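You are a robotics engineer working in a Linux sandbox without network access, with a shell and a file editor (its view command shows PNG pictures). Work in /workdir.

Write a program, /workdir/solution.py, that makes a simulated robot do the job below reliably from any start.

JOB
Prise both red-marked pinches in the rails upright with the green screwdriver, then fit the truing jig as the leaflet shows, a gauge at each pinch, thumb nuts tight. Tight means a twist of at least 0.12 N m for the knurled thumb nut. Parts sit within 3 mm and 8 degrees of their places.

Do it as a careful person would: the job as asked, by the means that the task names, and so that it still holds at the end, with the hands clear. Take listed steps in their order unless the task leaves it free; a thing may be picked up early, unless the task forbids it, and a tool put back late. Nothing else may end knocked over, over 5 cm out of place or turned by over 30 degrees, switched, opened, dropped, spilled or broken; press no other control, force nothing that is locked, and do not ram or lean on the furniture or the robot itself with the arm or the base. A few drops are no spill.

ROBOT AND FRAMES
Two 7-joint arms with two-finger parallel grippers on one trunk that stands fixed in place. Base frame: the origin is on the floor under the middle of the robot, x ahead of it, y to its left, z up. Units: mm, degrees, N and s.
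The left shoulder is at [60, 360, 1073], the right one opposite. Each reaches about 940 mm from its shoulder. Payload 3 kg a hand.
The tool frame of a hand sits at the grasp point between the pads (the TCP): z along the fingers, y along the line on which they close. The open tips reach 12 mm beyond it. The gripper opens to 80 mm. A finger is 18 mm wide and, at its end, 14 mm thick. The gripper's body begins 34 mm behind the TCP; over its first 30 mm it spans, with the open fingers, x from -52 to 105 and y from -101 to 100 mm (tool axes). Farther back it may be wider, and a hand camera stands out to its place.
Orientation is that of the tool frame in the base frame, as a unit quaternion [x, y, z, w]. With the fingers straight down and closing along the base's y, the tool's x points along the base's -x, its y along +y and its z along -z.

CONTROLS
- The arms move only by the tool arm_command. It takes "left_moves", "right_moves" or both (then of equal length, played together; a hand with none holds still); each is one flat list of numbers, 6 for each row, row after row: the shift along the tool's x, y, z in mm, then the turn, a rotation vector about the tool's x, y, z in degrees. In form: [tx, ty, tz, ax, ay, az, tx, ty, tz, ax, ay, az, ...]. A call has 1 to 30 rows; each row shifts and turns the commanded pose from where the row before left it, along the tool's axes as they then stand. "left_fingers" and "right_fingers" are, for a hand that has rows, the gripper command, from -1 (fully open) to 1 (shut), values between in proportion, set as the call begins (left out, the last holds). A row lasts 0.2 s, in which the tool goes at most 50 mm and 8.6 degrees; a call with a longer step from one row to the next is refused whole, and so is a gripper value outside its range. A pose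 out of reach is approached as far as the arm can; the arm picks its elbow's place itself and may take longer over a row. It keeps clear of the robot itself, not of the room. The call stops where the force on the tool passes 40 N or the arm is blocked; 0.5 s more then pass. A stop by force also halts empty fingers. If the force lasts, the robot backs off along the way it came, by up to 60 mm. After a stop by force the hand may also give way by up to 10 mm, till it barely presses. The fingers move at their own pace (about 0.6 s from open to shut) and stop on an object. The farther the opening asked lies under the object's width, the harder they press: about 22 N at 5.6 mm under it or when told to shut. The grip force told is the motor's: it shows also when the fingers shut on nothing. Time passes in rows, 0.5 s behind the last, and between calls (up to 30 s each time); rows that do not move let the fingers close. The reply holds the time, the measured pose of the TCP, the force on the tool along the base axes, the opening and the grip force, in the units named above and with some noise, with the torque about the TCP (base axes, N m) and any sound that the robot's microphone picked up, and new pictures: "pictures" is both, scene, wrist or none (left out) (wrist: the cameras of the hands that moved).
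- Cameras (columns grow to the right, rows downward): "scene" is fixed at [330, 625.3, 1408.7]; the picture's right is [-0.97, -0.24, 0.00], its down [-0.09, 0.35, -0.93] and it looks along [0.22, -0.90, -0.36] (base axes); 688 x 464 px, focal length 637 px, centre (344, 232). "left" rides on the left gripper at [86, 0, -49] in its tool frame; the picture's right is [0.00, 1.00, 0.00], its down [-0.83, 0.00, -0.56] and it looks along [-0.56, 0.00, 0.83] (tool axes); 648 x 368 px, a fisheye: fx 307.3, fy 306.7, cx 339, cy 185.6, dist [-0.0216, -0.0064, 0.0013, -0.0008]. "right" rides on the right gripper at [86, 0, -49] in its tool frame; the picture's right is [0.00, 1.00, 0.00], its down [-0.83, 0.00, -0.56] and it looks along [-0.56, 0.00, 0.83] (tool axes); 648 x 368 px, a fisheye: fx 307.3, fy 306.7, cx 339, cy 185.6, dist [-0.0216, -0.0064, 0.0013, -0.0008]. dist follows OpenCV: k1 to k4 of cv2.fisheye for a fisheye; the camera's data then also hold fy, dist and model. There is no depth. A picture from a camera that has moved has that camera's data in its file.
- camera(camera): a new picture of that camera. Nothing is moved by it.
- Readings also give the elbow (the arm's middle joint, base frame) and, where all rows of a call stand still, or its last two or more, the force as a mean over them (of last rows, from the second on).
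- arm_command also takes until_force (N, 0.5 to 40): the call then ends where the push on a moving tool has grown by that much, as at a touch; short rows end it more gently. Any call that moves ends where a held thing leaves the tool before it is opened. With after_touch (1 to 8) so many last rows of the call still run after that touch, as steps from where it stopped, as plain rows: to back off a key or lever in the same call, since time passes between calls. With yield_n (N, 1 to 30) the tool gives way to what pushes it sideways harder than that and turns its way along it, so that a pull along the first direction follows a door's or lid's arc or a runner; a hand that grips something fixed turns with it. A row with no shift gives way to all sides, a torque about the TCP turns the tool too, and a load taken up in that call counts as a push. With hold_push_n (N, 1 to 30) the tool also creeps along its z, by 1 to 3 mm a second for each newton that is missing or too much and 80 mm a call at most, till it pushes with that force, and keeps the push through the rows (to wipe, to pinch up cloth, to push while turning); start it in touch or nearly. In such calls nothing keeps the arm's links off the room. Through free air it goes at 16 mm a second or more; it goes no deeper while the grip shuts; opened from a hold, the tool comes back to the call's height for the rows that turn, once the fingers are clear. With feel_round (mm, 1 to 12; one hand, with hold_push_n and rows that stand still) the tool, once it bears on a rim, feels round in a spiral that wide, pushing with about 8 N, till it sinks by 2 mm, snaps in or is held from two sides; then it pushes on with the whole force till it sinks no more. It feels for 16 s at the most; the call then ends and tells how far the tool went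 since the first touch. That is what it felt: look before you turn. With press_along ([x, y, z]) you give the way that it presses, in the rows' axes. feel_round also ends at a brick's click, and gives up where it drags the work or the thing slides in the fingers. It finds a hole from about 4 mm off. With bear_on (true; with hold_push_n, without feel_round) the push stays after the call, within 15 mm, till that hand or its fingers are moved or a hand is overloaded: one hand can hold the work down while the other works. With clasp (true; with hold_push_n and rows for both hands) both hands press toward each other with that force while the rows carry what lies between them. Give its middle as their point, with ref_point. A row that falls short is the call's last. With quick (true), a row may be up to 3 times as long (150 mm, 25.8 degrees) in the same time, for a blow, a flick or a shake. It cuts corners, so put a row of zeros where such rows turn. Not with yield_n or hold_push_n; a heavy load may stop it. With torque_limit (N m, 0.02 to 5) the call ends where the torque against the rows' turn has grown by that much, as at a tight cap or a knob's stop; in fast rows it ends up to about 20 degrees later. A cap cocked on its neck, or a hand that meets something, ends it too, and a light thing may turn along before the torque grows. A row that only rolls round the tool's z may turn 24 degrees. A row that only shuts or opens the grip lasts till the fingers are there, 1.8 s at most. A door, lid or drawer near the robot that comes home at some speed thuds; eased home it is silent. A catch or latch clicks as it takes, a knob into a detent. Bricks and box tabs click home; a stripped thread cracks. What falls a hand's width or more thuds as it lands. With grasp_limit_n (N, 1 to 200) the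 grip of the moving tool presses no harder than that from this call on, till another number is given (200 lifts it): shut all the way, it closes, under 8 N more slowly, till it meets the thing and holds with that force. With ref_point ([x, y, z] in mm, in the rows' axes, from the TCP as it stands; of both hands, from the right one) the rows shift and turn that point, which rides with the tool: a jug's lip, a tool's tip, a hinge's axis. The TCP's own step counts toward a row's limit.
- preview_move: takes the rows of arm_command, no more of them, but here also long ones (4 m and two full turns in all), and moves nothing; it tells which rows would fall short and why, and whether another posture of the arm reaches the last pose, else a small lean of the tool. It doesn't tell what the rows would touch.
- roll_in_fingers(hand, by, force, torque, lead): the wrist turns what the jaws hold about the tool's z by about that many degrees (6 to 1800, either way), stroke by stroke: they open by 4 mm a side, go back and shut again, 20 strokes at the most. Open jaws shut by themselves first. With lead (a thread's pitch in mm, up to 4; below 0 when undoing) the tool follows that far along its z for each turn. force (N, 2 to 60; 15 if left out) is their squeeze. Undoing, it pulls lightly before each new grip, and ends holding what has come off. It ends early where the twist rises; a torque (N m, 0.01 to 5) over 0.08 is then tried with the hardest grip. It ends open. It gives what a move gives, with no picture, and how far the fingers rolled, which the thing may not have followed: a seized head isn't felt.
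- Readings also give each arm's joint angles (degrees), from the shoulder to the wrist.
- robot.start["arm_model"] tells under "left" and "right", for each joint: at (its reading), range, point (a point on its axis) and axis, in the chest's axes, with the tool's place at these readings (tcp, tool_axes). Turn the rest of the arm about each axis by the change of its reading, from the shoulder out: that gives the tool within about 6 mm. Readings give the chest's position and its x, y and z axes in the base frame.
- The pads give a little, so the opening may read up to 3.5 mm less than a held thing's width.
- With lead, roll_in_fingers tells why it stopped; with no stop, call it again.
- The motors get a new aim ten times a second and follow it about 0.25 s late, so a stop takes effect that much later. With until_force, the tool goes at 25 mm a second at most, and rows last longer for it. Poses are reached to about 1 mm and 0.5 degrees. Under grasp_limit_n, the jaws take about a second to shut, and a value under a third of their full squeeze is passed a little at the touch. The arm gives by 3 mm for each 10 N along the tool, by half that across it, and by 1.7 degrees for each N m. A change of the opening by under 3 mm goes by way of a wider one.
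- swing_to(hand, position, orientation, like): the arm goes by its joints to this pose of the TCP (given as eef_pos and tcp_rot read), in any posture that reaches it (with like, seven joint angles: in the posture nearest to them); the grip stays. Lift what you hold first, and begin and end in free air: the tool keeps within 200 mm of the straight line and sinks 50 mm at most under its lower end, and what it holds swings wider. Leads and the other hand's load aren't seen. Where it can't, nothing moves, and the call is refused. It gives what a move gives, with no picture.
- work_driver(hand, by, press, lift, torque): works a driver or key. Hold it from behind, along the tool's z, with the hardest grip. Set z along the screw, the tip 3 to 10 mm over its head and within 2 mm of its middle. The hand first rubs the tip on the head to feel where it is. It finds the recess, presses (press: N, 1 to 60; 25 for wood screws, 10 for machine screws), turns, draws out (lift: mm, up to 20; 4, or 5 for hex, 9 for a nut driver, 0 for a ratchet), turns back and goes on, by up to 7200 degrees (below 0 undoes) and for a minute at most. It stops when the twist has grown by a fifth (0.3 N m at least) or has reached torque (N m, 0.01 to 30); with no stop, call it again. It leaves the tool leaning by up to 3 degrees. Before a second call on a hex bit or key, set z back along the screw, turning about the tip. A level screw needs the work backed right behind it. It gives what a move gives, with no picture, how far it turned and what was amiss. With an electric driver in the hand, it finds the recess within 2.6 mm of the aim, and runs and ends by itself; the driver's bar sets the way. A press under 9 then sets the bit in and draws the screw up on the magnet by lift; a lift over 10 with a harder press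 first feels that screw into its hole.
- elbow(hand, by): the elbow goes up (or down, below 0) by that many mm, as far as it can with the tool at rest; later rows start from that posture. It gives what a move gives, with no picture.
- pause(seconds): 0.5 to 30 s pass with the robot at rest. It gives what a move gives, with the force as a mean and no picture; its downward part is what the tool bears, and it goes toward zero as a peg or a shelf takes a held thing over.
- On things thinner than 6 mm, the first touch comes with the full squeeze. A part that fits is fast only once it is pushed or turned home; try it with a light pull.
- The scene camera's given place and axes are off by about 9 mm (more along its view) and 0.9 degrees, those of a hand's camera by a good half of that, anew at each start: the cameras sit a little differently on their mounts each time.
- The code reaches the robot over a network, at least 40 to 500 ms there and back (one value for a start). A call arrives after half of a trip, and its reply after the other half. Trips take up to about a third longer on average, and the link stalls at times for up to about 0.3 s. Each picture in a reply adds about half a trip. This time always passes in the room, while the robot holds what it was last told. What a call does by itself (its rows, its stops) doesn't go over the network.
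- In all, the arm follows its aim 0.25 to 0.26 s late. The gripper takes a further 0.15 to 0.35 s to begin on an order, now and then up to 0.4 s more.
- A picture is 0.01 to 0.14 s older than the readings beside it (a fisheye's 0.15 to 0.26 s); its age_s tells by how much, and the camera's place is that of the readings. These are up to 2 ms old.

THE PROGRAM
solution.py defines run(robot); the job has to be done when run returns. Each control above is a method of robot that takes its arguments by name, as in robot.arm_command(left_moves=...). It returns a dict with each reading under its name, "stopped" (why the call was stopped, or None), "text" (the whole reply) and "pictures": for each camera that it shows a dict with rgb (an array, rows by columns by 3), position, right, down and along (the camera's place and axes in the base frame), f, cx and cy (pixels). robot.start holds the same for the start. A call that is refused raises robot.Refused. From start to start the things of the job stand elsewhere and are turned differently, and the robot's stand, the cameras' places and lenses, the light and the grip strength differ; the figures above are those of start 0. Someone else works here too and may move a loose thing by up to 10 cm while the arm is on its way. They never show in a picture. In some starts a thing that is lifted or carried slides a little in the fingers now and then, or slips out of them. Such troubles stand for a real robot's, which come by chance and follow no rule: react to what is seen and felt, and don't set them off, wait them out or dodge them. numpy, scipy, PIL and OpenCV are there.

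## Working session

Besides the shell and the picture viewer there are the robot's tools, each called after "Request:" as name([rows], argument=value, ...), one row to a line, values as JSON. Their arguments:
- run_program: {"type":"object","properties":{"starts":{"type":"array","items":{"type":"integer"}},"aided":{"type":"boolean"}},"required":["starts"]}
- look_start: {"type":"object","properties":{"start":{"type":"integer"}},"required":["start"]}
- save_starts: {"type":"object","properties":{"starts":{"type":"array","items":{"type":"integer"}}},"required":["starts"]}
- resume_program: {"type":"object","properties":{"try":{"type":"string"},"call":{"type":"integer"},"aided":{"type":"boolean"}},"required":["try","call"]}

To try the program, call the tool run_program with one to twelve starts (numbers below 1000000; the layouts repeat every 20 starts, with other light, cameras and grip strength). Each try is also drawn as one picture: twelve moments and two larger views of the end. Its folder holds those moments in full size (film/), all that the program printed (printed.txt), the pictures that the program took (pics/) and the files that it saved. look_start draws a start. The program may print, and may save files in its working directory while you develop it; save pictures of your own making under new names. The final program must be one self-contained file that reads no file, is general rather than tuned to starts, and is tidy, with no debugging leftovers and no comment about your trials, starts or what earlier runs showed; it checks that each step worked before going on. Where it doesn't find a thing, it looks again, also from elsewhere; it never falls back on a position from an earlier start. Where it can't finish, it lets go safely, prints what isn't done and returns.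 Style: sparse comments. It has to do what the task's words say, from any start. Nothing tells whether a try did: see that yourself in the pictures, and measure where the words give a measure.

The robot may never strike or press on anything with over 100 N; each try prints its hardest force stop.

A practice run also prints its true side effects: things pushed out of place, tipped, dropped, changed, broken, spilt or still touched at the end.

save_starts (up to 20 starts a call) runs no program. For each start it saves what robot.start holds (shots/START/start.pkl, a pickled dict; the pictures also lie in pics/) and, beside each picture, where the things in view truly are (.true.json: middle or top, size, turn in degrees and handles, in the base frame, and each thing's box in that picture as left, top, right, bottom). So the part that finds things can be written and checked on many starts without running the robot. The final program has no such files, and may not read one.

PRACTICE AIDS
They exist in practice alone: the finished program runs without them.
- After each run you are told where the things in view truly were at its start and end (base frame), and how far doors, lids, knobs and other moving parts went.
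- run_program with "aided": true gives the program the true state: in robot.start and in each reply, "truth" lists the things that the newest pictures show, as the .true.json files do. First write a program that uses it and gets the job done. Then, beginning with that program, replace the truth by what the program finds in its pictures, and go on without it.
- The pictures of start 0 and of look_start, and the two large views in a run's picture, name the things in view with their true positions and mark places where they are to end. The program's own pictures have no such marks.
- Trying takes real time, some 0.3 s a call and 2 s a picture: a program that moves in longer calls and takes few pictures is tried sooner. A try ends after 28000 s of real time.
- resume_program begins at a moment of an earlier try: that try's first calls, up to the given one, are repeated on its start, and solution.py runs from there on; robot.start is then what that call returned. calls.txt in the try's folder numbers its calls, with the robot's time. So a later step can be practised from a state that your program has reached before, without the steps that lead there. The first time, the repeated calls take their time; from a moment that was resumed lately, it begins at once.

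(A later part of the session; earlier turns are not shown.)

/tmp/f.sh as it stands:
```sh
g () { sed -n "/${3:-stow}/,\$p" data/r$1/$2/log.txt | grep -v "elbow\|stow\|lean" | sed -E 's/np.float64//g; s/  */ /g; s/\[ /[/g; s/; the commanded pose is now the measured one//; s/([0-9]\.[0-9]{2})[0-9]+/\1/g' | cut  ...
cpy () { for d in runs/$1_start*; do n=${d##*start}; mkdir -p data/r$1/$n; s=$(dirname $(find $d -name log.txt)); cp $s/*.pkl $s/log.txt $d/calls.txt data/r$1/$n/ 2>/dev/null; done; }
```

Request:
run_program(starts=[100,101,114,115,116,117,118,119,127,109], aided=true)

```text
start 100: the program ran to its end; ended at 2717 s after 1662 calls; force stops 1, the hardest at 40 N; side effects: rail jig nut0 is still touched; picture: runs/024_start100/film.png
truly, at the start (base frame, mm): groove gauge middle [630.0, -203.0, 979.0], turned -90.0 degrees; groove gauge middle [630.0, -273.0, 979.0], turned -90.0 degrees; spacer middle [507.0, -335.0, 964.0], turned -8.0 degrees; spacer middle [622.0, -327.0, 964.0], turned -18.0 degrees; ball roller middle [564.0, -50.0, 979.0], turned -6.0 degrees; ball roller middle [552.0, -149.0, 973.0], turned -148.0 degrees; spacer middle [624.0, -61.0, 976.0], turned -53.0 degrees; spacer middle [492.0, -183.0, 983.0], turned 177.0 degrees; roller bridge middle [500.0, 1.0, 964.0], turned 147.0 degrees; knurled thumb nut middle [470.0, -234.0, 971.0], turned -50.0 degrees; knurled thumb nut middle [547.0, -338.0, 967.0], turned -14.0 degrees; green flat screwdriver middle [620.0, 225.0, 1070.0], turned 47.0 degrees; jig parts board middle [568.0, -238.0, 972.0], turned -90.0 degrees; near pinched rail middle [588.0, 85.0, 982.0], turned to 18.0 degrees (shut -2.0, open 24.0); far pinched rail middle [592.0,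 -85.0, 982.0], turned to 18.0 degrees (shut -2.0, open 24.0); jig leaflet middle [785.0, -20.0, 1093.0], turned -90.0 degrees
truly, at the end (base frame, mm): groove gauge middle [590.0, 85.0, 990.0], turned -90.0 degrees; groove gauge middle [590.0, -86.0, 990.0], turned -90.0 degrees; spacer middle [613.0, 0.0, 995.0], turned 37.0 degrees; spacer middle [567.0, 0.0, 995.0], turned 37.0 degrees; ball roller middle [567.0, 0.0, 985.0], turned -72.0 degrees; ball roller middle [613.0, 0.0, 985.0], turned 121.0 degrees; spacer middle [613.0, 0.0, 976.0], turned -155.0 degrees; roller bridge middle [590.0, 0.0, 1004.0], turned 90.0 degrees; knurled thumb nut middle [567.0, 0.0, 1016.0], turned -61.0 degrees; green flat screwdriver middle [620.0, 226.0, 1070.0], turned -48.0 degrees; vice jaw middle [358.0, 600.0, 970.0], slid to 0.0 (shut 0.0, open 80.0); jig parts board middle [568.0, -238.0, 972.0], turned -90.0 degrees
truly, parts that move: near pinched rail turns from -2 (shut) to 24 (open) degrees: 18 at the start, -1.4 to 18 on the way, -1.4 at the end; far pinched rail turns from -2 (shut) to 24 (open) degrees: 18 at the start, -0.8 to 18 on the way, -0.8 at the end; top tool cabinet drawer slides from 0 (shut) to 375 (open) mm: 0 at the start, 0 to 0 on the way, -0 at the end; vice jaw slides from 0 (shut) to 80 (open) mm: 0 at the start, 0 to 0 on the way, 0 at the end; second tool cabinet drawer slides from 0 (shut) to 375 (open) mm: 0 at the start, 0 to 0 on the way, 0 at the end; vice screw bar turns from 0 (shut) to 200 (open) degrees: 0 at the start, 0 to 0 on the way, 0 at the end; bottom right small parts cabinet drawer slides from 0 (shut) to 125 (open) mm: 0 at the start, 0 to 0 on the way, 0 at the end; middle right small parts cabinet drawer slides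 from 0 (shut) to 125 (open) mm: 0 at the start, 0 to 0 on the way, 0 at the end
Trouble with fitting a thumb nut: a thumb nut was not found.
Trouble with fitting a thumb nut: a thumb nut was not found.
Trouble with fitting a thumb nut: a thumb nut was not found.
Not done: fitting a thumb nut, checking a gauge, checking a gauge.

start 101: the program ran to its end; ended at 1521 s after 716 calls; force stops 0; side effects: none; picture: runs/024_start101/film.png
truly, at the start (base frame, mm): groove gauge middle [564.0, -209.0, 979.0], turned -89.0 degrees; groove gauge middle [565.0, -279.0, 979.0], turned -89.0 degrees; spacer middle [459.0, -58.0, 964.0], turned -67.0 degrees; spacer middle [447.0, -7.0, 964.0], turned -162.0 degrees; ball roller middle [402.0, -287.0, 980.0], turned -96.0 degrees; ball roller middle [587.0, -334.0, 970.0], turned 27.0 degrees; spacer middle [461.0, -124.0, 964.0], turned 110.0 degrees; spacer middle [429.0, -335.0, 964.0], turned 109.0 degrees; roller bridge middle [441.0, 111.0, 964.0], turned 169.0 degrees; knurled thumb nut middle [548.0, -155.0, 971.0], turned -171.0 degrees; knurled thumb nut middle [525.0, -280.0, 986.0], turned -89.0 degrees; green flat screwdriver middle [570.0, 225.0, 1070.0], turned 47.0 degrees; jig parts board middle [503.0, -245.0, 972.0], turned -89.0 degrees; near pinched rail middle [538.0, 85.0, 982.0], turned to 18.0 degrees (shut -2.0, open 24.0); jig leaflet middle [734.0, -9.0, 1093.0], turned -91.0 degrees
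truly, at the end (base frame, mm): groove gauge middle [540.0, 85.0, 990.0], turned -90.0 degrees; groove gauge middle [540.0, -87.0, 990.0], turned -90.0 degrees; spacer middle [517.0, 0.0, 976.0], turned -177.0 degrees; ball roller middle [517.0, 0.0, 985.0], turned -67.0 degrees; ball roller middle [563.0, 0.0, 985.0], turned 13.0 degrees; spacer middle [517.0, 0.0, 995.0], turned 123.0 degrees; spacer middle [563.0, 0.0, 995.0], turned 170.0 degrees; roller bridge middle [540.0, 0.0, 1004.0], turned 90.0 degrees; knurled thumb nut middle [517.0, 0.0, 1016.0], turned -121.0 degrees; knurled thumb nut middle [563.0, 0.0, 1016.0], turned -134.0 degrees; green flat screwdriver middle [571.0, 226.0, 1071.0], turned 177.0 degrees; jig parts board middle [502.0, -246.0, 972.0], turned -89.0 degrees
truly, parts that move: near pinched rail turns from -2 (shut) to 24 (open) degrees: 18 at the start, -1 to 18 on the way, -1 at the end; far pinched rail turns from -2 (shut) to 24 (open) degrees: 18 at the start, -1.3 to 18 on the way, -1.3 at the end; top tool cabinet drawer slides from 0 (shut) to 375 (open) mm: 0 at the start, 0 to 0 on the way, 0 at the end; vice jaw slides from 0 (shut) to 80 (open) mm: 0 at the start, 0 to 0 on the way, 0 at the end; vice screw bar turns from 0 (shut) to 200 (open) degrees: 0 at the start, 0 to 0 on the way, 0 at the end; second tool cabinet drawer slides from 0 (shut) to 375 (open) mm: 0 at the start, 0 to 0 on the way, 0 at the end; bottom right small parts cabinet drawer slides from 0 (shut) to 125 (open) mm: 0 at the start, 0 to 0 on the way, 0 at the end; bottom left small parts cabinet drawer slides from 0 (shut) to 125 (open) mm: 0 at the start, 0 to 0 on the way, 0 at the end
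Done: both pinches are upright and the jig is fitted.

start 114: the program ran to its end; ended at 1982 s after 909 calls; force stops 0; side effects: none; picture: runs/024_start114/film.png
truly, at the start (base frame, mm): groove gauge middle [566.0, -154.0, 968.0], turned 125.0 degrees; groove gauge middle [562.0, -326.0, 973.0], turned -56.0 degrees; spacer middle [564.0, -13.0, 964.0], turned 92.0 degrees; spacer middle [602.0, -275.0, 964.0], turned -69.0 degrees; ball roller middle [374.0, -113.0, 965.0], turned -16.0 degrees; ball roller middle [365.0, -221.0, 970.0], turned -18.0 degrees; spacer middle [459.0, -92.0, 976.0], turned 165.0 degrees; spacer middle [507.0, 15.0, 978.0], turned -108.0 degrees; roller bridge middle [373.0, 121.0, 964.0], turned 6.0 degrees; knurled thumb nut middle [450.0, -174.0, 986.0], turned -73.0 degrees; knurled thumb nut middle [502.0, -335.0, 967.0], turned -25.0 degrees; green flat screwdriver middle [520.0, 225.0, 1070.0], turned 47.0 degrees; near pinched rail middle [488.0, 85.0, 982.0], turned to 18.0 degrees (shut -2.0, open 24.0); jig leaflet middle [685.0, -20.0, 1093.0], turned -90.0 degrees; jig parts board middle [468.0, -238.0, 972.0], turned -90.0 degrees; far pinched rail middle [492.0, -85.0, 982.0], turned to 18.0 degrees (shut -2.0, open 24.0)
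truly, at the end (base frame, mm): groove gauge middle [490.0, -86.0, 990.0], turned 90.0 degrees; groove gauge middle [490.0, 85.0, 990.0], turned 90.0 degrees; spacer middle [513.0, 0.0, 995.0], turned -53.0 degrees; ball roller middle [467.0, 0.0, 985.0], turned -1.0 degrees; ball roller middle [513.0, 0.0, 985.0], turned -45.0 degrees; spacer middle [468.0, 0.0, 995.0], turned 163.0 degrees; spacer middle [467.0, 0.0, 976.0], turned -154.0 degrees; roller bridge middle [490.0, 0.0, 1004.0], turned -91.0 degrees; knurled thumb nut middle [467.0, 0.0, 1016.0], turned -128.0 degrees; knurled thumb nut middle [513.0, 0.0, 1016.0], turned -44.0 degrees; green flat screwdriver middle [521.0, 225.0, 1071.0], turned -176.0 degrees; jig parts board middle [466.0, -239.0, 972.0], turned -90.0 degrees
truly, parts that move: near pinched rail turns from -2 (shut) to 24 (open) degrees: 18 at the start, -1.5 to 18 on the way, -1.5 at the end; far pinched rail turns from -2 (shut) to 24 (open) degrees: 18 at the start, -0.9 to 18 on the way, -0.9 at the end; top tool cabinet drawer slides from 0 (shut) to 375 (open) mm: 0 at the start, 0 to 0 on the way, 0 at the end; second tool cabinet drawer slides from 0 (shut) to 375 (open) mm: 0 at the start, 0 to 0 on the way, 0 at the end; vice jaw slides from 0 (shut) to 80 (open) mm: 0 at the start, 0 to 0 on the way, 0 at the end; bottom right small parts cabinet drawer slides from 0 (shut) to 125 (open) mm: 0 at the start, 0 to 0 on the way, 0 at the end; vice screw bar turns from 0 (shut) to 200 (open) degrees: 0 at the start, 0 to 0 on the way, 0 at the end; bottom left small parts cabinet drawer slides from 0 (shut) to 125 (open) mm: 0 at the start, 0 to 0 on the way, 0 at the end
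Done: both pinches are upright and the jig is fitted.

start 115: the program ran to its end; ended at 1844 s after 824 calls; force stops 0; side effects: none; picture: runs/024_start115/film.png
truly, at the start (base frame, mm): groove gauge middle [554.0, -185.0, 973.0], turned 51.0 degrees; groove gauge middle [644.0, -315.0, 973.0], turned -24.0 degrees; spacer middle [568.0, -311.0, 964.0], turned -178.0 degrees; spacer middle [423.0, -132.0, 964.0], turned -85.0 degrees; ball roller middle [428.0, -183.0, 971.0], turned 41.0 degrees; ball roller middle [366.0, -79.0, 965.0], turned -170.0 degrees; spacer middle [367.0, -148.0, 964.0], turned 159.0 degrees; spacer middle [388.0, -24.0, 964.0], turned -155.0 degrees; roller bridge middle [430.0, 163.0, 964.0], turned 19.0 degrees; knurled thumb nut middle [439.0, -296.0, 986.0], turned 156.0 degrees; knurled thumb nut middle [477.0, -334.0, 986.0], turned -96.0 degrees; green flat screwdriver middle [520.0, 175.0, 1070.0], turned 47.0 degrees; near pinched rail middle [488.0, 35.0, 982.0], turned to 18.0 degrees (shut -2.0, open 24.0); jig parts board middle [459.0, -297.0, 972.0], turned -96.0 degrees; jig leaflet middle [685.0, -70.0, 1093.0], turned -90.0 degrees; far pinched rail middle [492.0, -135.0, 982.0], turned to 18.0 degrees (shut -2.0, open 24.0)
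truly, at the end (base frame, mm): groove gauge middle [490.0, 35.0, 990.0], turned 90.0 degrees; groove gauge middle [490.0, -134.0, 990.0], turned -90.0 degrees; spacer middle [513.0, -50.0, 995.0], turned 167.0 degrees; ball roller middle [513.0, -50.0, 985.0], turned 71.0 degrees; ball roller middle [467.0, -50.0, 985.0], turned -167.0 degrees; spacer middle [467.0, -50.0, 995.0], turned 160.0 degrees; spacer middle [467.0, -50.0, 976.0], turned -167.0 degrees; roller bridge middle [490.0, -51.0, 1004.0], turned -90.0 degrees; knurled thumb nut middle [467.0, -50.0, 1016.0], turned 170.0 degrees; knurled thumb nut middle [513.0, -50.0, 1016.0], turned -157.0 degrees; green flat screwdriver middle [521.0, 175.0, 1071.0], turned -157.0 degrees; jig parts board middle [459.0, -297.0, 972.0], turned -96.0 degrees; vice jaw middle [258.0, 550.0, 970.0], slid to 0.0 (shut 0.0, open 80.0); vice screw bar middle [183.0, 550.0, 946.0], turned to 0.0 degrees (shut 0.0, open 200.0)
truly, parts that move: near pinched rail turns from -2 (shut) to 24 (open) degrees: 18 at the start, -1 to 18 on the way, -1 at the end; far pinched rail turns from -2 (shut) to 24 (open) degrees: 18 at the start, -0.9 to 18 on the way, -0.9 at the end; top tool cabinet drawer slides from 0 (shut) to 375 (open) mm: 0 at the start, 0 to 0 on the way, 0 at the end; second tool cabinet drawer slides from 0 (shut) to 375 (open) mm: 0 at the start, 0 to 0 on the way, 0 at the end; vice jaw slides from 0 (shut) to 80 (open) mm: 0 at the start, 0 to 0 on the way, 0 at the end; vice screw bar turns from 0 (shut) to 200 (open) degrees: 0 at the start, 0 to 0 on the way, 0 at the end; bottom right small parts cabinet drawer slides from 0 (shut) to 125 (open) mm: 0 at the start, 0 to 0 on the way, 0 at the end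; bottom left small parts cabinet drawer slides from 0 (shut) to 125 (open) mm: 0 at the start, 0 to 0 on the way, 0 at the end
Done: both pinches are upright and the jig is fitted.

start 116: the program ran to its end; ended at 1520 s after 674 calls; force stops 0; side effects: none; picture: runs/024_start116/film.png
truly, at the start (base frame, mm): groove gauge middle [580.0, -203.0, 979.0], turned -90.0 degrees; groove gauge middle [634.0, -321.0, 973.0], turned -121.0 degrees; spacer middle [599.0, -264.0, 983.0], turned 87.0 degrees; spacer middle [415.0, -206.0, 964.0], turned -69.0 degrees; ball roller middle [581.0, -133.0, 977.0], turned -168.0 degrees; ball roller middle [436.0, -105.0, 965.0], turned -113.0 degrees; spacer middle [563.0, 63.0, 976.0], turned 156.0 degrees; spacer middle [523.0, -153.0, 964.0], turned -166.0 degrees; roller bridge middle [476.0, 284.0, 964.0], turned -77.0 degrees; knurled thumb nut middle [547.0, -246.0, 986.0], turned -97.0 degrees; knurled thumb nut middle [564.0, -328.0, 967.0], turned -133.0 degrees; green flat screwdriver middle [570.0, 225.0, 1070.0], turned 47.0 degrees; near pinched rail middle [538.0, 85.0, 982.0], turned to 18.0 degrees (shut -2.0, open 24.0); jig parts board middle [518.0, -238.0, 972.0], turned -90.0 degrees; far pinched rail middle [542.0, -85.0, 982.0], turned to 18.0 degrees (shut -2.0, open 24.0); jig leaflet middle [737.0, -36.0, 1093.0], turned -90.0 degrees
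truly, at the end (base frame, mm): groove gauge middle [540.0, 84.0, 990.0], turned -90.0 degrees; groove gauge middle [540.0, -86.0, 990.0], turned -90.0 degrees; spacer middle [563.0, -1.0, 995.0], turned 103.0 degrees; spacer middle [517.0, 0.0, 995.0], turned -69.0 degrees; ball roller middle [563.0, 0.0, 985.0], turned -124.0 degrees; ball roller middle [517.0, 0.0, 985.0], turned -77.0 degrees; roller bridge middle [540.0, -1.0, 1004.0], turned -90.0 degrees; knurled thumb nut middle [517.0, 0.0, 1016.0], turned -97.0 degrees; knurled thumb nut middle [563.0, 0.0, 1016.0], turned 171.0 degrees; green flat screwdriver middle [569.0, 226.0, 1071.0], turned -2.0 degrees; jig parts board middle [518.0, -238.0, 972.0], turned -90.0 degrees
truly, parts that move: near pinched rail turns from -2 (shut) to 24 (open) degrees: 18 at the start, -1.1 to 18 on the way, -1.1 at the end; far pinched rail turns from -2 (shut) to 24 (open) degrees: 18 at the start, -1 to 18 on the way, -1 at the end; top tool cabinet drawer slides from 0 (shut) to 375 (open) mm: 0 at the start, 0 to 0 on the way, 0 at the end; vice jaw slides from 0 (shut) to 80 (open) mm: 0 at the start, 0 to 0 on the way, 0 at the end; second tool cabinet drawer slides from 0 (shut) to 375 (open) mm: 0 at the start, 0 to 0 on the way, 0 at the end; bottom right small parts cabinet drawer slides from 0 (shut) to 125 (open) mm: 0 at the start, 0 to 0 on the way, 0 at the end; vice screw bar turns from 0 (shut) to 200 (open) degrees: 0 at the start, 0 to 0 on the way, 0 at the end; bottom left small parts cabinet drawer slides from 0 (shut) to 125 (open) mm: 0 at the start, 0 to 0 on the way, 0 at the end
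Done: both pinches are upright and the jig is fitted.

start 117: the program ran to its end; ended at 3203 s after 1953 calls; force stops 0; side effects: rail driver is still touched; picture: runs/024_start117/film.png
truly, at the start (base frame, mm): groove gauge middle [600.0, -271.0, 973.0], turned -4.0 degrees; groove gauge middle [543.0, -311.0, 973.0], turned -73.0 degrees; spacer middle [355.0, 65.0, 964.0], turned -122.0 degrees; spacer middle [486.0, -258.0, 983.0], turned 155.0 degrees; ball roller middle [359.0, -331.0, 965.0], turned 124.0 degrees; ball roller middle [387.0, -84.0, 974.0], turned 117.0 degrees; spacer middle [458.0, 43.0, 978.0], turned -108.0 degrees; spacer middle [459.0, -16.0, 978.0], turned -124.0 degrees; roller bridge middle [381.0, 172.0, 964.0], turned -83.0 degrees; knurled thumb nut middle [471.0, -125.0, 979.0], turned 38.0 degrees; knurled thumb nut middle [462.0, -333.0, 967.0], turned -61.0 degrees; green flat screwdriver middle [470.0, 225.0, 1070.0], turned 47.0 degrees; jig leaflet middle [635.0, -20.0, 1093.0], turned -90.0 degrees; near pinched rail middle [438.0, 85.0, 982.0], turned to 18.0 degrees (shut -2.0, open 24.0); far pinched rail middle [442.0, -85.0, 982.0], turned to 18.0 degrees (shut -2.0, open 24.0); jig parts board middle [418.0, -238.0, 972.0], turned -90.0 degrees
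truly, at the end (base frame, mm): groove gauge middle [600.0, -271.0, 973.0], turned -4.0 degrees; groove gauge middle [543.0, -311.0, 973.0], turned -73.0 degrees; spacer middle [343.0, 65.0, 964.0], turned -99.0 degrees; spacer middle [486.0, -258.0, 983.0], turned 155.0 degrees; ball roller middle [359.0, -331.0, 965.0], turned 124.0 degrees; ball roller middle [387.0, -84.0, 974.0], turned 117.0 degrees; spacer middle [342.0, -129.0, 964.0], turned -91.0 degrees; spacer middle [459.0, -16.0, 978.0], turned -124.0 degrees; roller bridge middle [342.0, 3.0, 964.0], turned -90.0 degrees; knurled thumb nut middle [471.0, -125.0, 979.0], turned 38.0 degrees; knurled thumb nut middle [462.0, -333.0, 967.0], turned -61.0 degrees; green flat screwdriver middle [311.0, 379.0, 1226.0], turned -180.0 degrees; far pinched rail middle [444.0, -85.0, 982.0], turned to -1.5 degrees (shut -2.0, open 24.0); jig leaflet middle [635.0, -20.0, 1093.0], turned -90.0 degrees; jig parts board middle [418.0, -238.0, 972.0], turned -90.0 degrees; near pinched rail middle [436.0, 85.0, 982.0], turned to -1.4 degrees (shut -2.0, open 24.0)
truly, parts that move: near pinched rail turns from -2 (shut) to 24 (open) degrees: 18 at the start, -1.4 to 18 on the way, -1.4 at the end; far pinched rail turns from -2 (shut) to 24 (open) degrees: 18 at the start, -1.5 to 18 on the way, -1.5 at the end; bottom second small parts cabinet drawer slides from 0 (shut) to 125 (open) mm: 0 at the start, 0 to 0 on the way, 0 at the end; top tool cabinet drawer slides from 0 (shut) to 375 (open) mm: 0 at the start, 0 to 0 on the way, 0 at the end; bottom left small parts cabinet drawer slides from 0 (shut) to 125 (open) mm: 0 at the start, 0 to 0 on the way, 0 at the end; vice jaw slides from 0 (shut) to 80 (open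) mm: 0 at the start, 0 to 0 on the way, 0 at the end; vice screw bar turns from 0 (shut) to 200 (open) degrees: 0 at the start, 0 to 0 on the way, 0 at the end; second tool cabinet drawer slides from 0 (shut) to 375 (open) mm: 0 at the start, 0 to 0 on the way, 0 at the end
Trouble with prising the far pinch: the screwdriver slipped from the hand and was not found.
Trouble with prising the far pinch: the screwdriver could not be taken up.
time cap

start 118: the program ran to its end; ended at 2092 s after 1343 calls; force stops 1, the hardest at 40 N; side effects: none; picture: runs/024_start118/film.png
truly, at the start (base frame, mm): groove gauge middle [496.0, -194.0, 973.0], turned 70.0 degrees; groove gauge middle [524.0, -379.0, 973.0], turned -22.0 degrees; spacer middle [580.0, -328.0, 964.0], turned 25.0 degrees; spacer middle [410.0, -111.0, 976.0], turned 26.0 degrees; ball roller middle [356.0, 68.0, 965.0], turned -116.0 degrees; ball roller middle [440.0, -384.0, 965.0], turned -59.0 degrees; spacer middle [527.0, -284.0, 969.0], turned -93.0 degrees; spacer middle [321.0, -187.0, 964.0], turned 50.0 degrees; roller bridge middle [388.0, 216.0, 964.0], turned 27.0 degrees; knurled thumb nut middle [399.0, -298.0, 986.0], turned -168.0 degrees; knurled thumb nut middle [440.0, -323.0, 986.0], turned -90.0 degrees; green flat screwdriver middle [470.0, 175.0, 1070.0], turned 47.0 degrees; jig leaflet middle [635.0, -70.0, 1093.0], turned -90.0 degrees; near pinched rail middle [438.0, 35.0, 982.0], turned to 18.0 degrees (shut -2.0, open 24.0); far pinched rail middle [442.0, -135.0, 982.0], turned to 18.0 degrees (shut -2.0, open 24.0); bottom left small parts cabinet drawer middle [921.0, 86.0, 1240.0], slid to 0.0 (shut 0.0, open 125.0)
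truly, at the end (base frame, mm): groove gauge middle [440.0, 34.0, 990.0], turned 90.0 degrees; groove gauge middle [440.0, -136.0, 990.0], turned -90.0 degrees; spacer middle [463.0, -50.0, 995.0], turned 55.0 degrees; ball roller middle [417.0, -50.0, 985.0], turned -86.0 degrees; ball roller middle [463.0, -50.0, 985.0], turned 32.0 degrees; spacer middle [417.0, -50.0, 995.0], turned -105.0 degrees; roller bridge middle [342.0, -43.0, 964.0], turned 90.0 degrees; knurled thumb nut middle [399.0, -298.0, 986.0], turned -168.0 degrees; knurled thumb nut middle [440.0, -323.0, 986.0], turned -90.0 degrees; green flat screwdriver middle [471.0, 175.0, 1071.0], turned -176.0 degrees; jig parts board middle [418.0, -288.0, 972.0], turned -90.0 degrees
truly, parts that move: near pinched rail turns from -2 (shut) to 24 (open) degrees: 18 at the start, -0.9 to 18 on the way, -0.9 at the end; far pinched rail turns from -2 (shut) to 24 (open) degrees: 18 at the start, -1.4 to 18 on the way, -1.4 at the end; bottom left small parts cabinet drawer slides from 0 (shut) to 125 (open) mm: 0 at the start, 0 to 0 on the way, 0 at the end; top tool cabinet drawer slides from 0 (shut) to 375 (open) mm: 0 at the start, 0 to 0 on the way, 0 at the end; vice jaw slides from 0 (shut) to 80 (open) mm: 0 at the start, 0 to 0 on the way, 0 at the end; second tool cabinet drawer slides from 0 (shut) to 375 (open) mm: 0 at the start, 0 to 0 on the way, 0 at the end; vice screw bar turns from 0 (shut) to 200 (open) degrees: 0 at the start, 0 to 0 on the way, 0 at the end; third tool cabinet drawer slides from 0 (shut) to 375 (open) mm: 0 at the start, 0 to 0 on the way, 0 at the end
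Trouble with fitting a bridge: there was no free place for the bridge.
The left hand is not clear: there was no free place for the bridge.
Trouble with fitting a bridge: a bridge was not found.
The left hand is not clear: there was no free place for the bridge.
Trouble with fitting a bridge: a bridge was not found.
Not done: fitting a bridge, fitting a thumb nut, fitting a thumb nut, checking a gauge, checking a gauge.

start 119: the program ran to its end; ended at 1755 s after 801 calls; force stops 0; side effects: none; picture: runs/024_start119/film.png
truly, at the start (base frame, mm): groove gauge middle [530.0, -253.0, 979.0], turned -90.0 degrees; groove gauge middle [530.0, -382.0, 973.0], turned -67.0 degrees; spacer middle [564.0, -240.0, 964.0], turned 76.0 degrees; spacer middle [425.0, -112.0, 964.0], turned 154.0 degrees; ball roller middle [481.0, -196.0, 978.0], turned -171.0 degrees; ball roller middle [385.0, -118.0, 965.0], turned 54.0 degrees; spacer middle [596.0, -338.0, 964.0], turned 27.0 degrees; spacer middle [465.0, -71.0, 976.0], turned -134.0 degrees; roller bridge middle [409.0, 157.0, 964.0], turned 8.0 degrees; knurled thumb nut middle [447.0, -299.0, 986.0], turned 9.0 degrees; knurled thumb nut middle [365.0, -344.0, 967.0], turned 13.0 degrees; green flat screwdriver middle [520.0, 175.0, 1070.0], turned 47.0 degrees; jig leaflet middle [687.0, -57.0, 1093.0], turned -90.0 degrees; near pinched rail middle [488.0, 35.0, 982.0], turned to 18.0 degrees (shut -2.0, open 24.0); far pinched rail middle [492.0, -135.0, 982.0], turned to 18.0 degrees (shut -2.0, open 24.0); jig parts board middle [468.0, -288.0, 972.0], turned -90.0 degrees
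truly, at the end (base frame, mm): groove gauge middle [490.0, 35.0, 990.0], turned -90.0 degrees; groove gauge middle [490.0, -137.0, 990.0], turned -90.0 degrees; spacer middle [467.0, -50.0, 995.0], turned 75.0 degrees; ball roller middle [513.0, -50.0, 985.0], turned -91.0 degrees; ball roller middle [467.0, -50.0, 985.0], turned 24.0 degrees; spacer middle [513.0, -50.0, 995.0], turned 66.0 degrees; spacer middle [467.0, -50.0, 976.0], turned -133.0 degrees; roller bridge middle [490.0, -50.0, 1004.0], turned -90.0 degrees; knurled thumb nut middle [467.0, -50.0, 1016.0], turned 40.0 degrees; knurled thumb nut middle [513.0, -50.0, 1016.0], turned 7.0 degrees; green flat screwdriver middle [519.0, 174.0, 1070.0], turned 15.0 degrees; jig parts board middle [469.0, -288.0, 972.0], turned -90.0 degrees; vice jaw middle [258.0, 550.0, 970.0], slid to 0.0 (shut 0.0, open 80.0); vice screw bar middle [183.0, 550.0, 946.0], turned to 0.0 degrees (shut 0.0, open 200.0)
truly, parts that move: near pinched rail turns from -2 (shut) to 24 (open) degrees: 18 at the start, -1.4 to 18 on the way, -1.4 at the end; far pinched rail turns from -2 (shut) to 24 (open) degrees: 18 at the start, -0.8 to 18 on the way, -0.8 at the end; top tool cabinet drawer slides from 0 (shut) to 375 (open) mm: 0 at the start, 0 to 0 on the way, 0 at the end; second tool cabinet drawer slides from 0 (shut) to 375 (open) mm: 0 at the start, 0 to 0 on the way, 0 at the end; vice jaw slides from 0 (shut) to 80 (open) mm: 0 at the start, 0 to 0 on the way, 0 at the end; vice screw bar turns from 0 (shut) to 200 (open) degrees: 0 at the start, 0 to 0 on the way, 0 at the end; bottom right small parts cabinet drawer slides from 0 (shut) to 125 (open) mm: 0 at the start, 0 to 0 on the way, 0 at the end
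Done: both pinches are upright and the jig is fitted.

start 127: the program ran to its end; ended at 3201 s after 2248 calls; force stops 1, the hardest at 40 N; side effects: none; picture: runs/024_start127/film.png
truly, at the start (base frame, mm): groove gauge middle [562.0, -190.0, 973.0], turned 108.0 degrees; groove gauge middle [515.0, -347.0, 979.0], turned -93.0 degrees; spacer middle [378.0, -76.0, 964.0], turned 31.0 degrees; spacer middle [402.0, -223.0, 964.0], turned 25.0 degrees; ball roller middle [419.0, -26.0, 965.0], turned -163.0 degrees; ball roller middle [612.0, -343.0, 965.0], turned -3.0 degrees; spacer middle [512.0, 35.0, 976.0], turned -48.0 degrees; spacer middle [365.0, -382.0, 964.0], turned -72.0 degrees; roller bridge middle [416.0, 184.0, 964.0], turned 6.0 degrees; knurled thumb nut middle [431.0, -132.0, 971.0], turned -89.0 degrees; knurled thumb nut middle [413.0, -340.0, 986.0], turned -46.0 degrees; green flat screwdriver middle [520.0, 175.0, 1070.0], turned 47.0 degrees; near pinched rail middle [488.0, 35.0, 982.0], turned to 18.0 degrees (shut -2.0, open 24.0); jig leaflet middle [685.0, -70.0, 1093.0], turned -90.0 degrees; jig parts board middle [454.0, -309.0, 972.0], turned -93.0 degrees; middle right small parts cabinet drawer middle [971.0, -206.0, 1337.0], slid to 0.0 (shut 0.0, open 125.0)
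truly, at the end (base frame, mm): groove gauge middle [490.0, 34.0, 990.0], turned 90.0 degrees; groove gauge middle [490.0, -134.0, 990.0], turned -90.0 degrees; spacer middle [467.0, -50.0, 995.0], turned 85.0 degrees; ball roller middle [467.0, -50.0, 985.0], turned -178.0 degrees; ball roller middle [513.0, -50.0, 985.0], turned -93.0 degrees; spacer middle [513.0, -50.0, 995.0], turned -130.0 degrees; roller bridge middle [491.0, -50.0, 1004.0], turned 90.0 degrees; knurled thumb nut middle [467.0, -50.0, 1016.0], turned 3.0 degrees; knurled thumb nut middle [513.0, -50.0, 1016.0], turned -133.0 degrees; top tool cabinet drawer middle [471.0, -70.0, 872.0], slid to 0.0 (shut 0.0, open 375.0); jig leaflet middle [688.0, -70.0, 1093.0], turned -91.0 degrees; green flat screwdriver middle [520.0, 176.0, 1070.0], turned 28.0 degrees; second tool cabinet drawer middle [471.0, -70.0, 779.0], slid to 0.0 (shut 0.0, open 375.0); jig parts board middle [454.0, -309.0, 972.0], turned -93.0 degrees; third tool cabinet drawer middle [471.0, -70.0, 685.0], slid to 0.0 (shut 0.0, open 375.0); vice jaw middle [258.0, 550.0, 970.0], slid to 0.0 (shut 0.0, open 80.0)
truly, parts that move: near pinched rail turns from -2 (shut) to 24 (open) degrees: 18 at the start, -1.1 to 18 on the way, -1.1 at the end; middle right small parts cabinet drawer slides from 0 (shut) to 125 (open) mm: 0 at the start, 0 to 0 on the way, 0 at the end; far pinched rail turns from -2 (shut) to 24 (open) degrees: 18 at the start, -1.4 to 18 on the way, -1.4 at the end; bottom left small parts cabinet drawer slides from 0 (shut) to 125 (open) mm: 0 at the start, 0 to 0 on the way, 0 at the end; top tool cabinet drawer slides from 0 (shut) to 375 (open) mm: 0 at the start, 0 to 0 on the way, 0 at the end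; second tool cabinet drawer slides from 0 (shut) to 375 (open) mm: 0 at the start, 0 to 0 on the way, 0 at the end; vice jaw slides from 0 (shut) to 80 (open) mm: 0 at the start, 0 to 0 on the way, 0 at the end; bottom right small parts cabinet drawer slides from 0 (shut) to 125 (open) mm: 0 at the start, 0 to 0 on the way, 0 at the end
time cap

start 109: the program ran to its end; ended at 1619 s after 698 calls; force stops 0; side effects: none; picture: runs/024_start109/film.png
truly, at the start (base frame, mm): groove gauge middle [580.0, -203.0, 979.0], turned -90.0 degrees; groove gauge middle [735.0, -276.0, 973.0], turned -166.0 degrees; spacer middle [603.0, -156.0, 964.0], turned -164.0 degrees; spacer middle [510.0, 46.0, 976.0], turned 84.0 degrees; ball roller middle [423.0, 52.0, 965.0], turned 61.0 degrees; ball roller middle [430.0, -93.0, 965.0], turned -87.0 degrees; spacer middle [417.0, -157.0, 964.0], turned -126.0 degrees; spacer middle [613.0, -76.0, 964.0], turned -24.0 degrees; roller bridge middle [459.0, 104.0, 964.0], turned 105.0 degrees; knurled thumb nut middle [517.0, -157.0, 967.0], turned 31.0 degrees; knurled thumb nut middle [554.0, -326.0, 967.0], turned 97.0 degrees; green flat screwdriver middle [570.0, 225.0, 1070.0], turned 47.0 degrees; near pinched rail middle [538.0, 85.0, 982.0], turned to 18.0 degrees (shut -2.0, open 24.0); jig parts board middle [518.0, -238.0, 972.0], turned -90.0 degrees; jig leaflet middle [735.0, -20.0, 1093.0], turned -90.0 degrees; far pinched rail middle [542.0, -85.0, 982.0], turned to 18.0 degrees (shut -2.0, open 24.0)
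truly, at the end (base frame, mm): groove gauge middle [540.0, 85.0, 990.0], turned -90.0 degrees; groove gauge middle [540.0, -86.0, 990.0], turned -90.0 degrees; spacer middle [517.0, 0.0, 995.0], turned -162.0 degrees; ball roller middle [517.0, 0.0, 985.0], turned 46.0 degrees; ball roller middle [563.0, 0.0, 985.0], turned -117.0 degrees; spacer middle [563.0, 0.0, 995.0], turned -126.0 degrees; roller bridge middle [540.0, 0.0, 1004.0], turned 90.0 degrees; knurled thumb nut middle [517.0, 0.0, 1016.0], turned -29.0 degrees; knurled thumb nut middle [563.0, 0.0, 1016.0], turned 38.0 degrees; green flat screwdriver middle [569.0, 225.0, 1071.0], turned 47.0 degrees; vice jaw middle [308.0, 600.0, 970.0], slid to 0.0 (shut 0.0, open 80.0); jig parts board middle [518.0, -238.0, 972.0], turned -90.0 degrees
truly, parts that move: near pinched rail turns from -2 (shut) to 24 (open) degrees: 18 at the start, -1.1 to 18 on the way, -1.1 at the end; far pinched rail turns from -2 (shut) to 24 (open) degrees: 18 at the start, -0.9 to 18 on the way, -0.9 at the end; top tool cabinet drawer slides from 0 (shut) to 375 (open) mm: 0 at the start, 0 to 0 on the way, 0 at the end; vice jaw slides from 0 (shut) to 80 (open) mm: 0 at the start, 0 to 0 on the way, 0 at the end; bottom left small parts cabinet drawer slides from 0 (shut) to 125 (open) mm: 0 at the start, 0 to 0 on the way, 0 at the end; second tool cabinet drawer slides from 0 (shut) to 375 (open) mm: 0 at the start, 0 to 0 on the way, 0 at the end; vice screw bar turns from 0 (shut) to 200 (open) degrees: 0 at the start, 0 to 0 on the way, 0 at the end
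Done: both pinches are upright and the jig is fitted.
```

```bash
cd /workdir; . /tmp/f.sh; cpy 024; for n in 100 117 118 127; do mkdir -p data/r024/$n/film; cp runs/024_start$n/film.png data/r024/$n/; done; ls data/r024/100 | head -50; g 024 100 'sits bridge' 170 | head -120
```

```text
calls.txt
driver001.pkl
driver002.pkl
film
film.png
forget007.pkl
log.txt
search005.pkl
search006.pkl
search008.pkl
search009.pkl
search010.pkl
search011.pkl
search012.pkl
search013.pkl
search014.pkl
search015.pkl
search016.pkl
site004.pkl
stand003.pkl
1111 sits bridge 0.32 [-0.3 0.3 1.2] 1.2 TRUE[-0. -0.6 -0.5] t0
1128 inspect thumb nut right [-120.2 -234.7 -0.9] 90 0.29 TRUE[0.1 0.3 0.1] t90
1128 no grasp 
1128 drag ('right', array([0., 0., 0., -30.]), array([0., 0., 23.]), array([-4.2, -23.6, 0. ]))
1152 dragged [-3.6 -23. -0.5] [1.6 2.1 6.9] None
1163 inspect thumb nut right [-124.3 -254.8 -1.4] 89 0.46 TRUE[0.1 -0.6 0.6] t90
1163 grasp right 42.0 [-30.5 -25.9 0. 131.3] [-2.5 0. 19. ] 20.99 False
1174 hover 0.77 [-0.4 -0.2 0. ]
1186 picked 2.0 14.5 [-1.9 -0. 20.4]
1203 set down [-98. 4.8 -0.9] 0 90 [-0.4 0.5 0.1]
1215 inspect thumb nut right [-97.9 19.5 -1. ] 90 0.37 TRUE[-0.4 0.1 0.2] t90
1215 grasp right 8.2 [0.2 -20. 0. 0.5] [0. -0. 5.] 33.94 False
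1226 hover 0.32 [1.9 0.5 0. ]
1236 picked -0.4 20.5 [-0.7 -0. 4.6]
1246 !! right stopped in row 1 (right hand): the held thing left the tool [490.5 -20.1 1030.5] [21.3 -5.2 18.8 138.6 -70.8 27.1 -79.6]
1246 lost it
1254 search thumb nut 3 [] 
1266 search thumb nut 7 [(array([29.4, -87.6, 11. ]), 0.08), (array([29.5, -74.3, 11. ]), 0.08)] 
1287 inspect thumb nut right [28. -87.1 11. ] 90 -0.21 TRUE[-71.2 -251.2 -15.8] t0
1287 forget 
1292 sits thumb nut -0.36 [-0.7 -1.3 39.1] 2.7 TRUE[-19.6 -337.1 -87.5] t0
1299 inspect thumb nut right [-43.3 -338.3 -4. ] 3 0.38 TRUE[0.2 -0. -0.9] t0
1299 grasp right 1.3 [-3. 1.6 0. 91. ] [-0. -0. 6.7] 33.97 True
1307 hover 0.24 [-0.2 -0.1 0. ]
1318 picked 0.4 20.9 [-0.5 0. 6.9]
1322 load 0.4 [0.7 0. -0. ] TRUE[0. 0.2 0.5] t4
1330 down 10.4 of 11.0 [-0.3 -0. ]
1335 feel 8.8 [-0.3 -0.7]
1335 roll [0.1 -0.5 3.9] None 1120.0
1335 roll [0.1 -0.9 1. ] None 890.0
1335 roll [-0.2 0. -0.2] the twist at the wrist rose to the torque asked for 235.0
1497 twist -0.04 0.2 44.3
1509 sits thumb nut 0.31 [-0.1 0.1 0.4] 2.1 TRUE[-0.2 -0.4 0.2] t0
1536 !! left stopped in row 5 (left hand): the arm was blocked (forearm on something outside); the commanded pose is now th [789.3 328.8 1086.2] [-24.6 24.9 34.7 93.8 -38
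1536 no route left [198.4 326.6 103.6] [13. -22.5 0. -150. ] 0.24 [-24.6 24.9 34.7 93.8 -38.6 48. -120.3]
1623 relocate board 0.71 [-22.2 -238.3 -12. ] 0.1
1623 search thumb nut 25 [] 
1744 relocate board 0.77 [-22.4 -238. -12. ] 0.1
1744 search thumb nut 25 [] 
1825 !! left stopped in row 8 (left hand): the arm was blocked (forearm on something outside); the commanded pose is now th [789.8 327.8 1093.2] [-1.3 21.4 7.3 93.2 -24.1
1825 no route left [198.4 326.5 103.6] [13. -22.5 0. -149.9] 0.24 [-1.3 21.4 7.3 93.2 -24.1 46.2 -130.8]
1826 !! left stopped in row 3 (left hand): the arm was blocked (forearm on something outside); the commanded pose is now th [789.2 326.5 1100.7] [-3. 19.5 8.3 96.4 -23.4 
1826 no route left [186.1 328.2 92.5] [0.1 -40. 0. -179.9] 0.59 [-3. 19.5 8.3 96.4 -23.4 40.8 -135. ]
1897 relocate board 0.68 [-22.3 -238.1 -12. ] 0.1
1897 search thumb nut 36 [] 
1897 Traceback (most recent call last):
 File "solution.py", line 2179, in run
 to_do[0][1]()
 ~~~~~~~~~~~^^
 File "solution.py", line 2156, in <lambda>
 yield 'fitting a ' + kind.name, lambda kind=kind, place=place: fit(bench, kind, bench.plate @ place)
 ~~~^^^^^^^^^^^^^^^^^^^^^^^^^^^^^^^^^^
 File "solution.py", line 1848, in fit
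 bench.search(kind)
 ~~~~~~~~~~~~^^^^^^
 File "solution.py", line 1362, in search
 raise Trouble('a %s was not found' % kind.name)
<run_path>.Trouble: a thumb nut was not found

1941 !! left stopped in row 5 (left hand): the arm was blocked (forearm on something outside); the commanded pose is now th [790.3 328.8 1086.7] [-25.5 25.7 36.4 93. -41.
1941 no route left [198.4 326.4 103.7] [13. -22.4 0. -149.8] 0.24 [-25.5 25.7 36.4 93. -41.1 49.7 -121.2]
2032 relocate board 0.71 [-22.3 -238. -12. ] 0.1
2032 search thumb nut 25 [] 
2151 relocate board 0.72 [-22.4 -238. -12. ] 0.0
2151 search thumb nut 25 [] 
2221 !! left stopped in row 6 (left hand): the arm was blocked (forearm on something outside); the commanded pose is now th [780.7 321.6 1079.3] [-10.9 22.6 18.9 93.3 -25
2221 no route left [198.4 326.8 103.6] [13. -22.6 0. -150.1] 0.24 [-10.9 22.6 18.9 93.3 -25.9 49.7 -130.2]
2296 relocate board 0.67 [-22.3 -238.1 -12. ] 0.1
2296 search thumb nut 36 [] 
2296 Traceback (most recent call last):
 File "solution.py", line 2179, in run
 to_do[0][1]()
 ~~~~~~~~~~~^^
 File "solution.py", line 2156, in <lambda>
 yield 'fitting a ' + kind.name, lambda kind=kind, place=place: fit(bench, kind, bench.plate @ place)
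 ~~~^^^^^^^^^^^^^^^^^^^^^^^^^^^^^^^^^^
 File "solution.py", line 1848, in fit
 bench.search(kind)
 ~~~~~~~~~~~~^^^^^^
 File "solution.py", line 1362, in search
 raise Trouble('a %s was not found' % kind.name)
<run_path>.Trouble: a thumb nut was not found

2385 no route right [43.4 -392.1 114.8] [13.7 7.8 0. -60.4] 0.05 [-28.8 7.5 20.3 106.2 17.8 83.8 47.5]
2385 no route right [57.1 -363.4 124.1] [7.5 4.2 0. -60.4] 0.04 [-28.8 7.5 20.3 106.2 17.8 83.8 47.5]
2385 no route right [108.5 -380.3 116.3] [22.6 12.8 0. -60.4] 0.61 [-28.8 7.5 20.3 106.2 17.8 83.8 47.5]
2385 no route right [84.7 -339.4 127.6] [5.2 3. 0. -60.4] 0.2 [-28.8 7.5 20.3 106.2 17.8 83.8 47.5]
2385 no route right [5.7 -381.6 328.2] [22.7 13. 0. -60.4] 0.75 [-28.8 7.5 20.3 106.2 17.8 83.8 47.5]
2385 no route right [-60.8 -381.3 328.2] [22.7 13. 0. -60.4] 0.4 [-28.8 7.5 20.3 106.2 17.8 83.8 47.5]
2385 no route right [-127.2 -381. 328.2] [22.7 13. 0. -60.4] 0.08 [-28.8 7.5 20.3 106.2 17.8 83.8 47.5]
2390 unwind right True [-7.3 -47.4 1.5 125.6 1.3 101.8 -5.9] None
2434 relocate board 0.7 [-22.4 -238.1 -12. ] 0.1
2434 search thumb nut 25 [] 
2549 relocate board 0.74 [-22.3 -238. -12. ] 0.1
2549 search thumb nut 25 [] 
2616 !! left stopped in row 6 (left hand): the arm was blocked (forearm on something outside); the commanded pose is now th [780.1 320.2 1078.5] [4.9 21.6 0.5 93.5 -16.6 
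2616 no route left [198.4 326.6 103.6] [13. -22.5 0. -150. ] 0.24 [4.9 21.6 0.5 93.5 -16.6 48.4 -135.2]
2617 !! left stopped in row 3 (left hand): the arm was blocked [774.4 319.8 1095.7] [6.6 18.1 -1.1 97.9 -21.9 43.6 -130.7]
2617 no route left [170.8 316.6 141.9] [18.2 -31.4 0. -150. ] 0 [6.6 18.1 -1.1 97.9 -21.9 43.6 -130.7]
2618 !! left stopped in row 3 (left hand): the arm was blocked (forearm on something outside); the commanded pose is now th [776.7 319.1 1101.4] [4.3 16.4 0.4 101.5 -20.4
2618 no route left [186.1 328.2 92.5] [0. -40. 0. -180.] 0.6 [4.3 16.4 0.4 101.5 -20.4 36. -137.9]
2695 relocate board 0.67 [-22.4 -238.1 -12. ] 0.1
2695 search thumb nut 36 [] 
2695 Traceback (most recent call last):
 File "solution.py", line 2179, in run
 to_do[0][1]()
 ~~~~~~~~~~~^^
 File "solution.py", line 2156, in <lambda>
 yield 'fitting a ' + kind.name, lambda kind=kind, place=place: fit(bench, kind, bench.plate @ place)
 ~~~^^^^^^^^^^^^^^^^^^^^^^^^^^^^^^^^^^
 File "solution.py", line 1848, in fit
 bench.search(kind)
 ~~~~~~~~~~~~^^^^^^
 File "solution.py", line 1362, in search
 raise Trouble('a %s was not found' % kind.name)
<run_path>.Trouble: a thumb nut was not found

2717 end: real 4043 s, cpu 565 s, 403 pictures
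```

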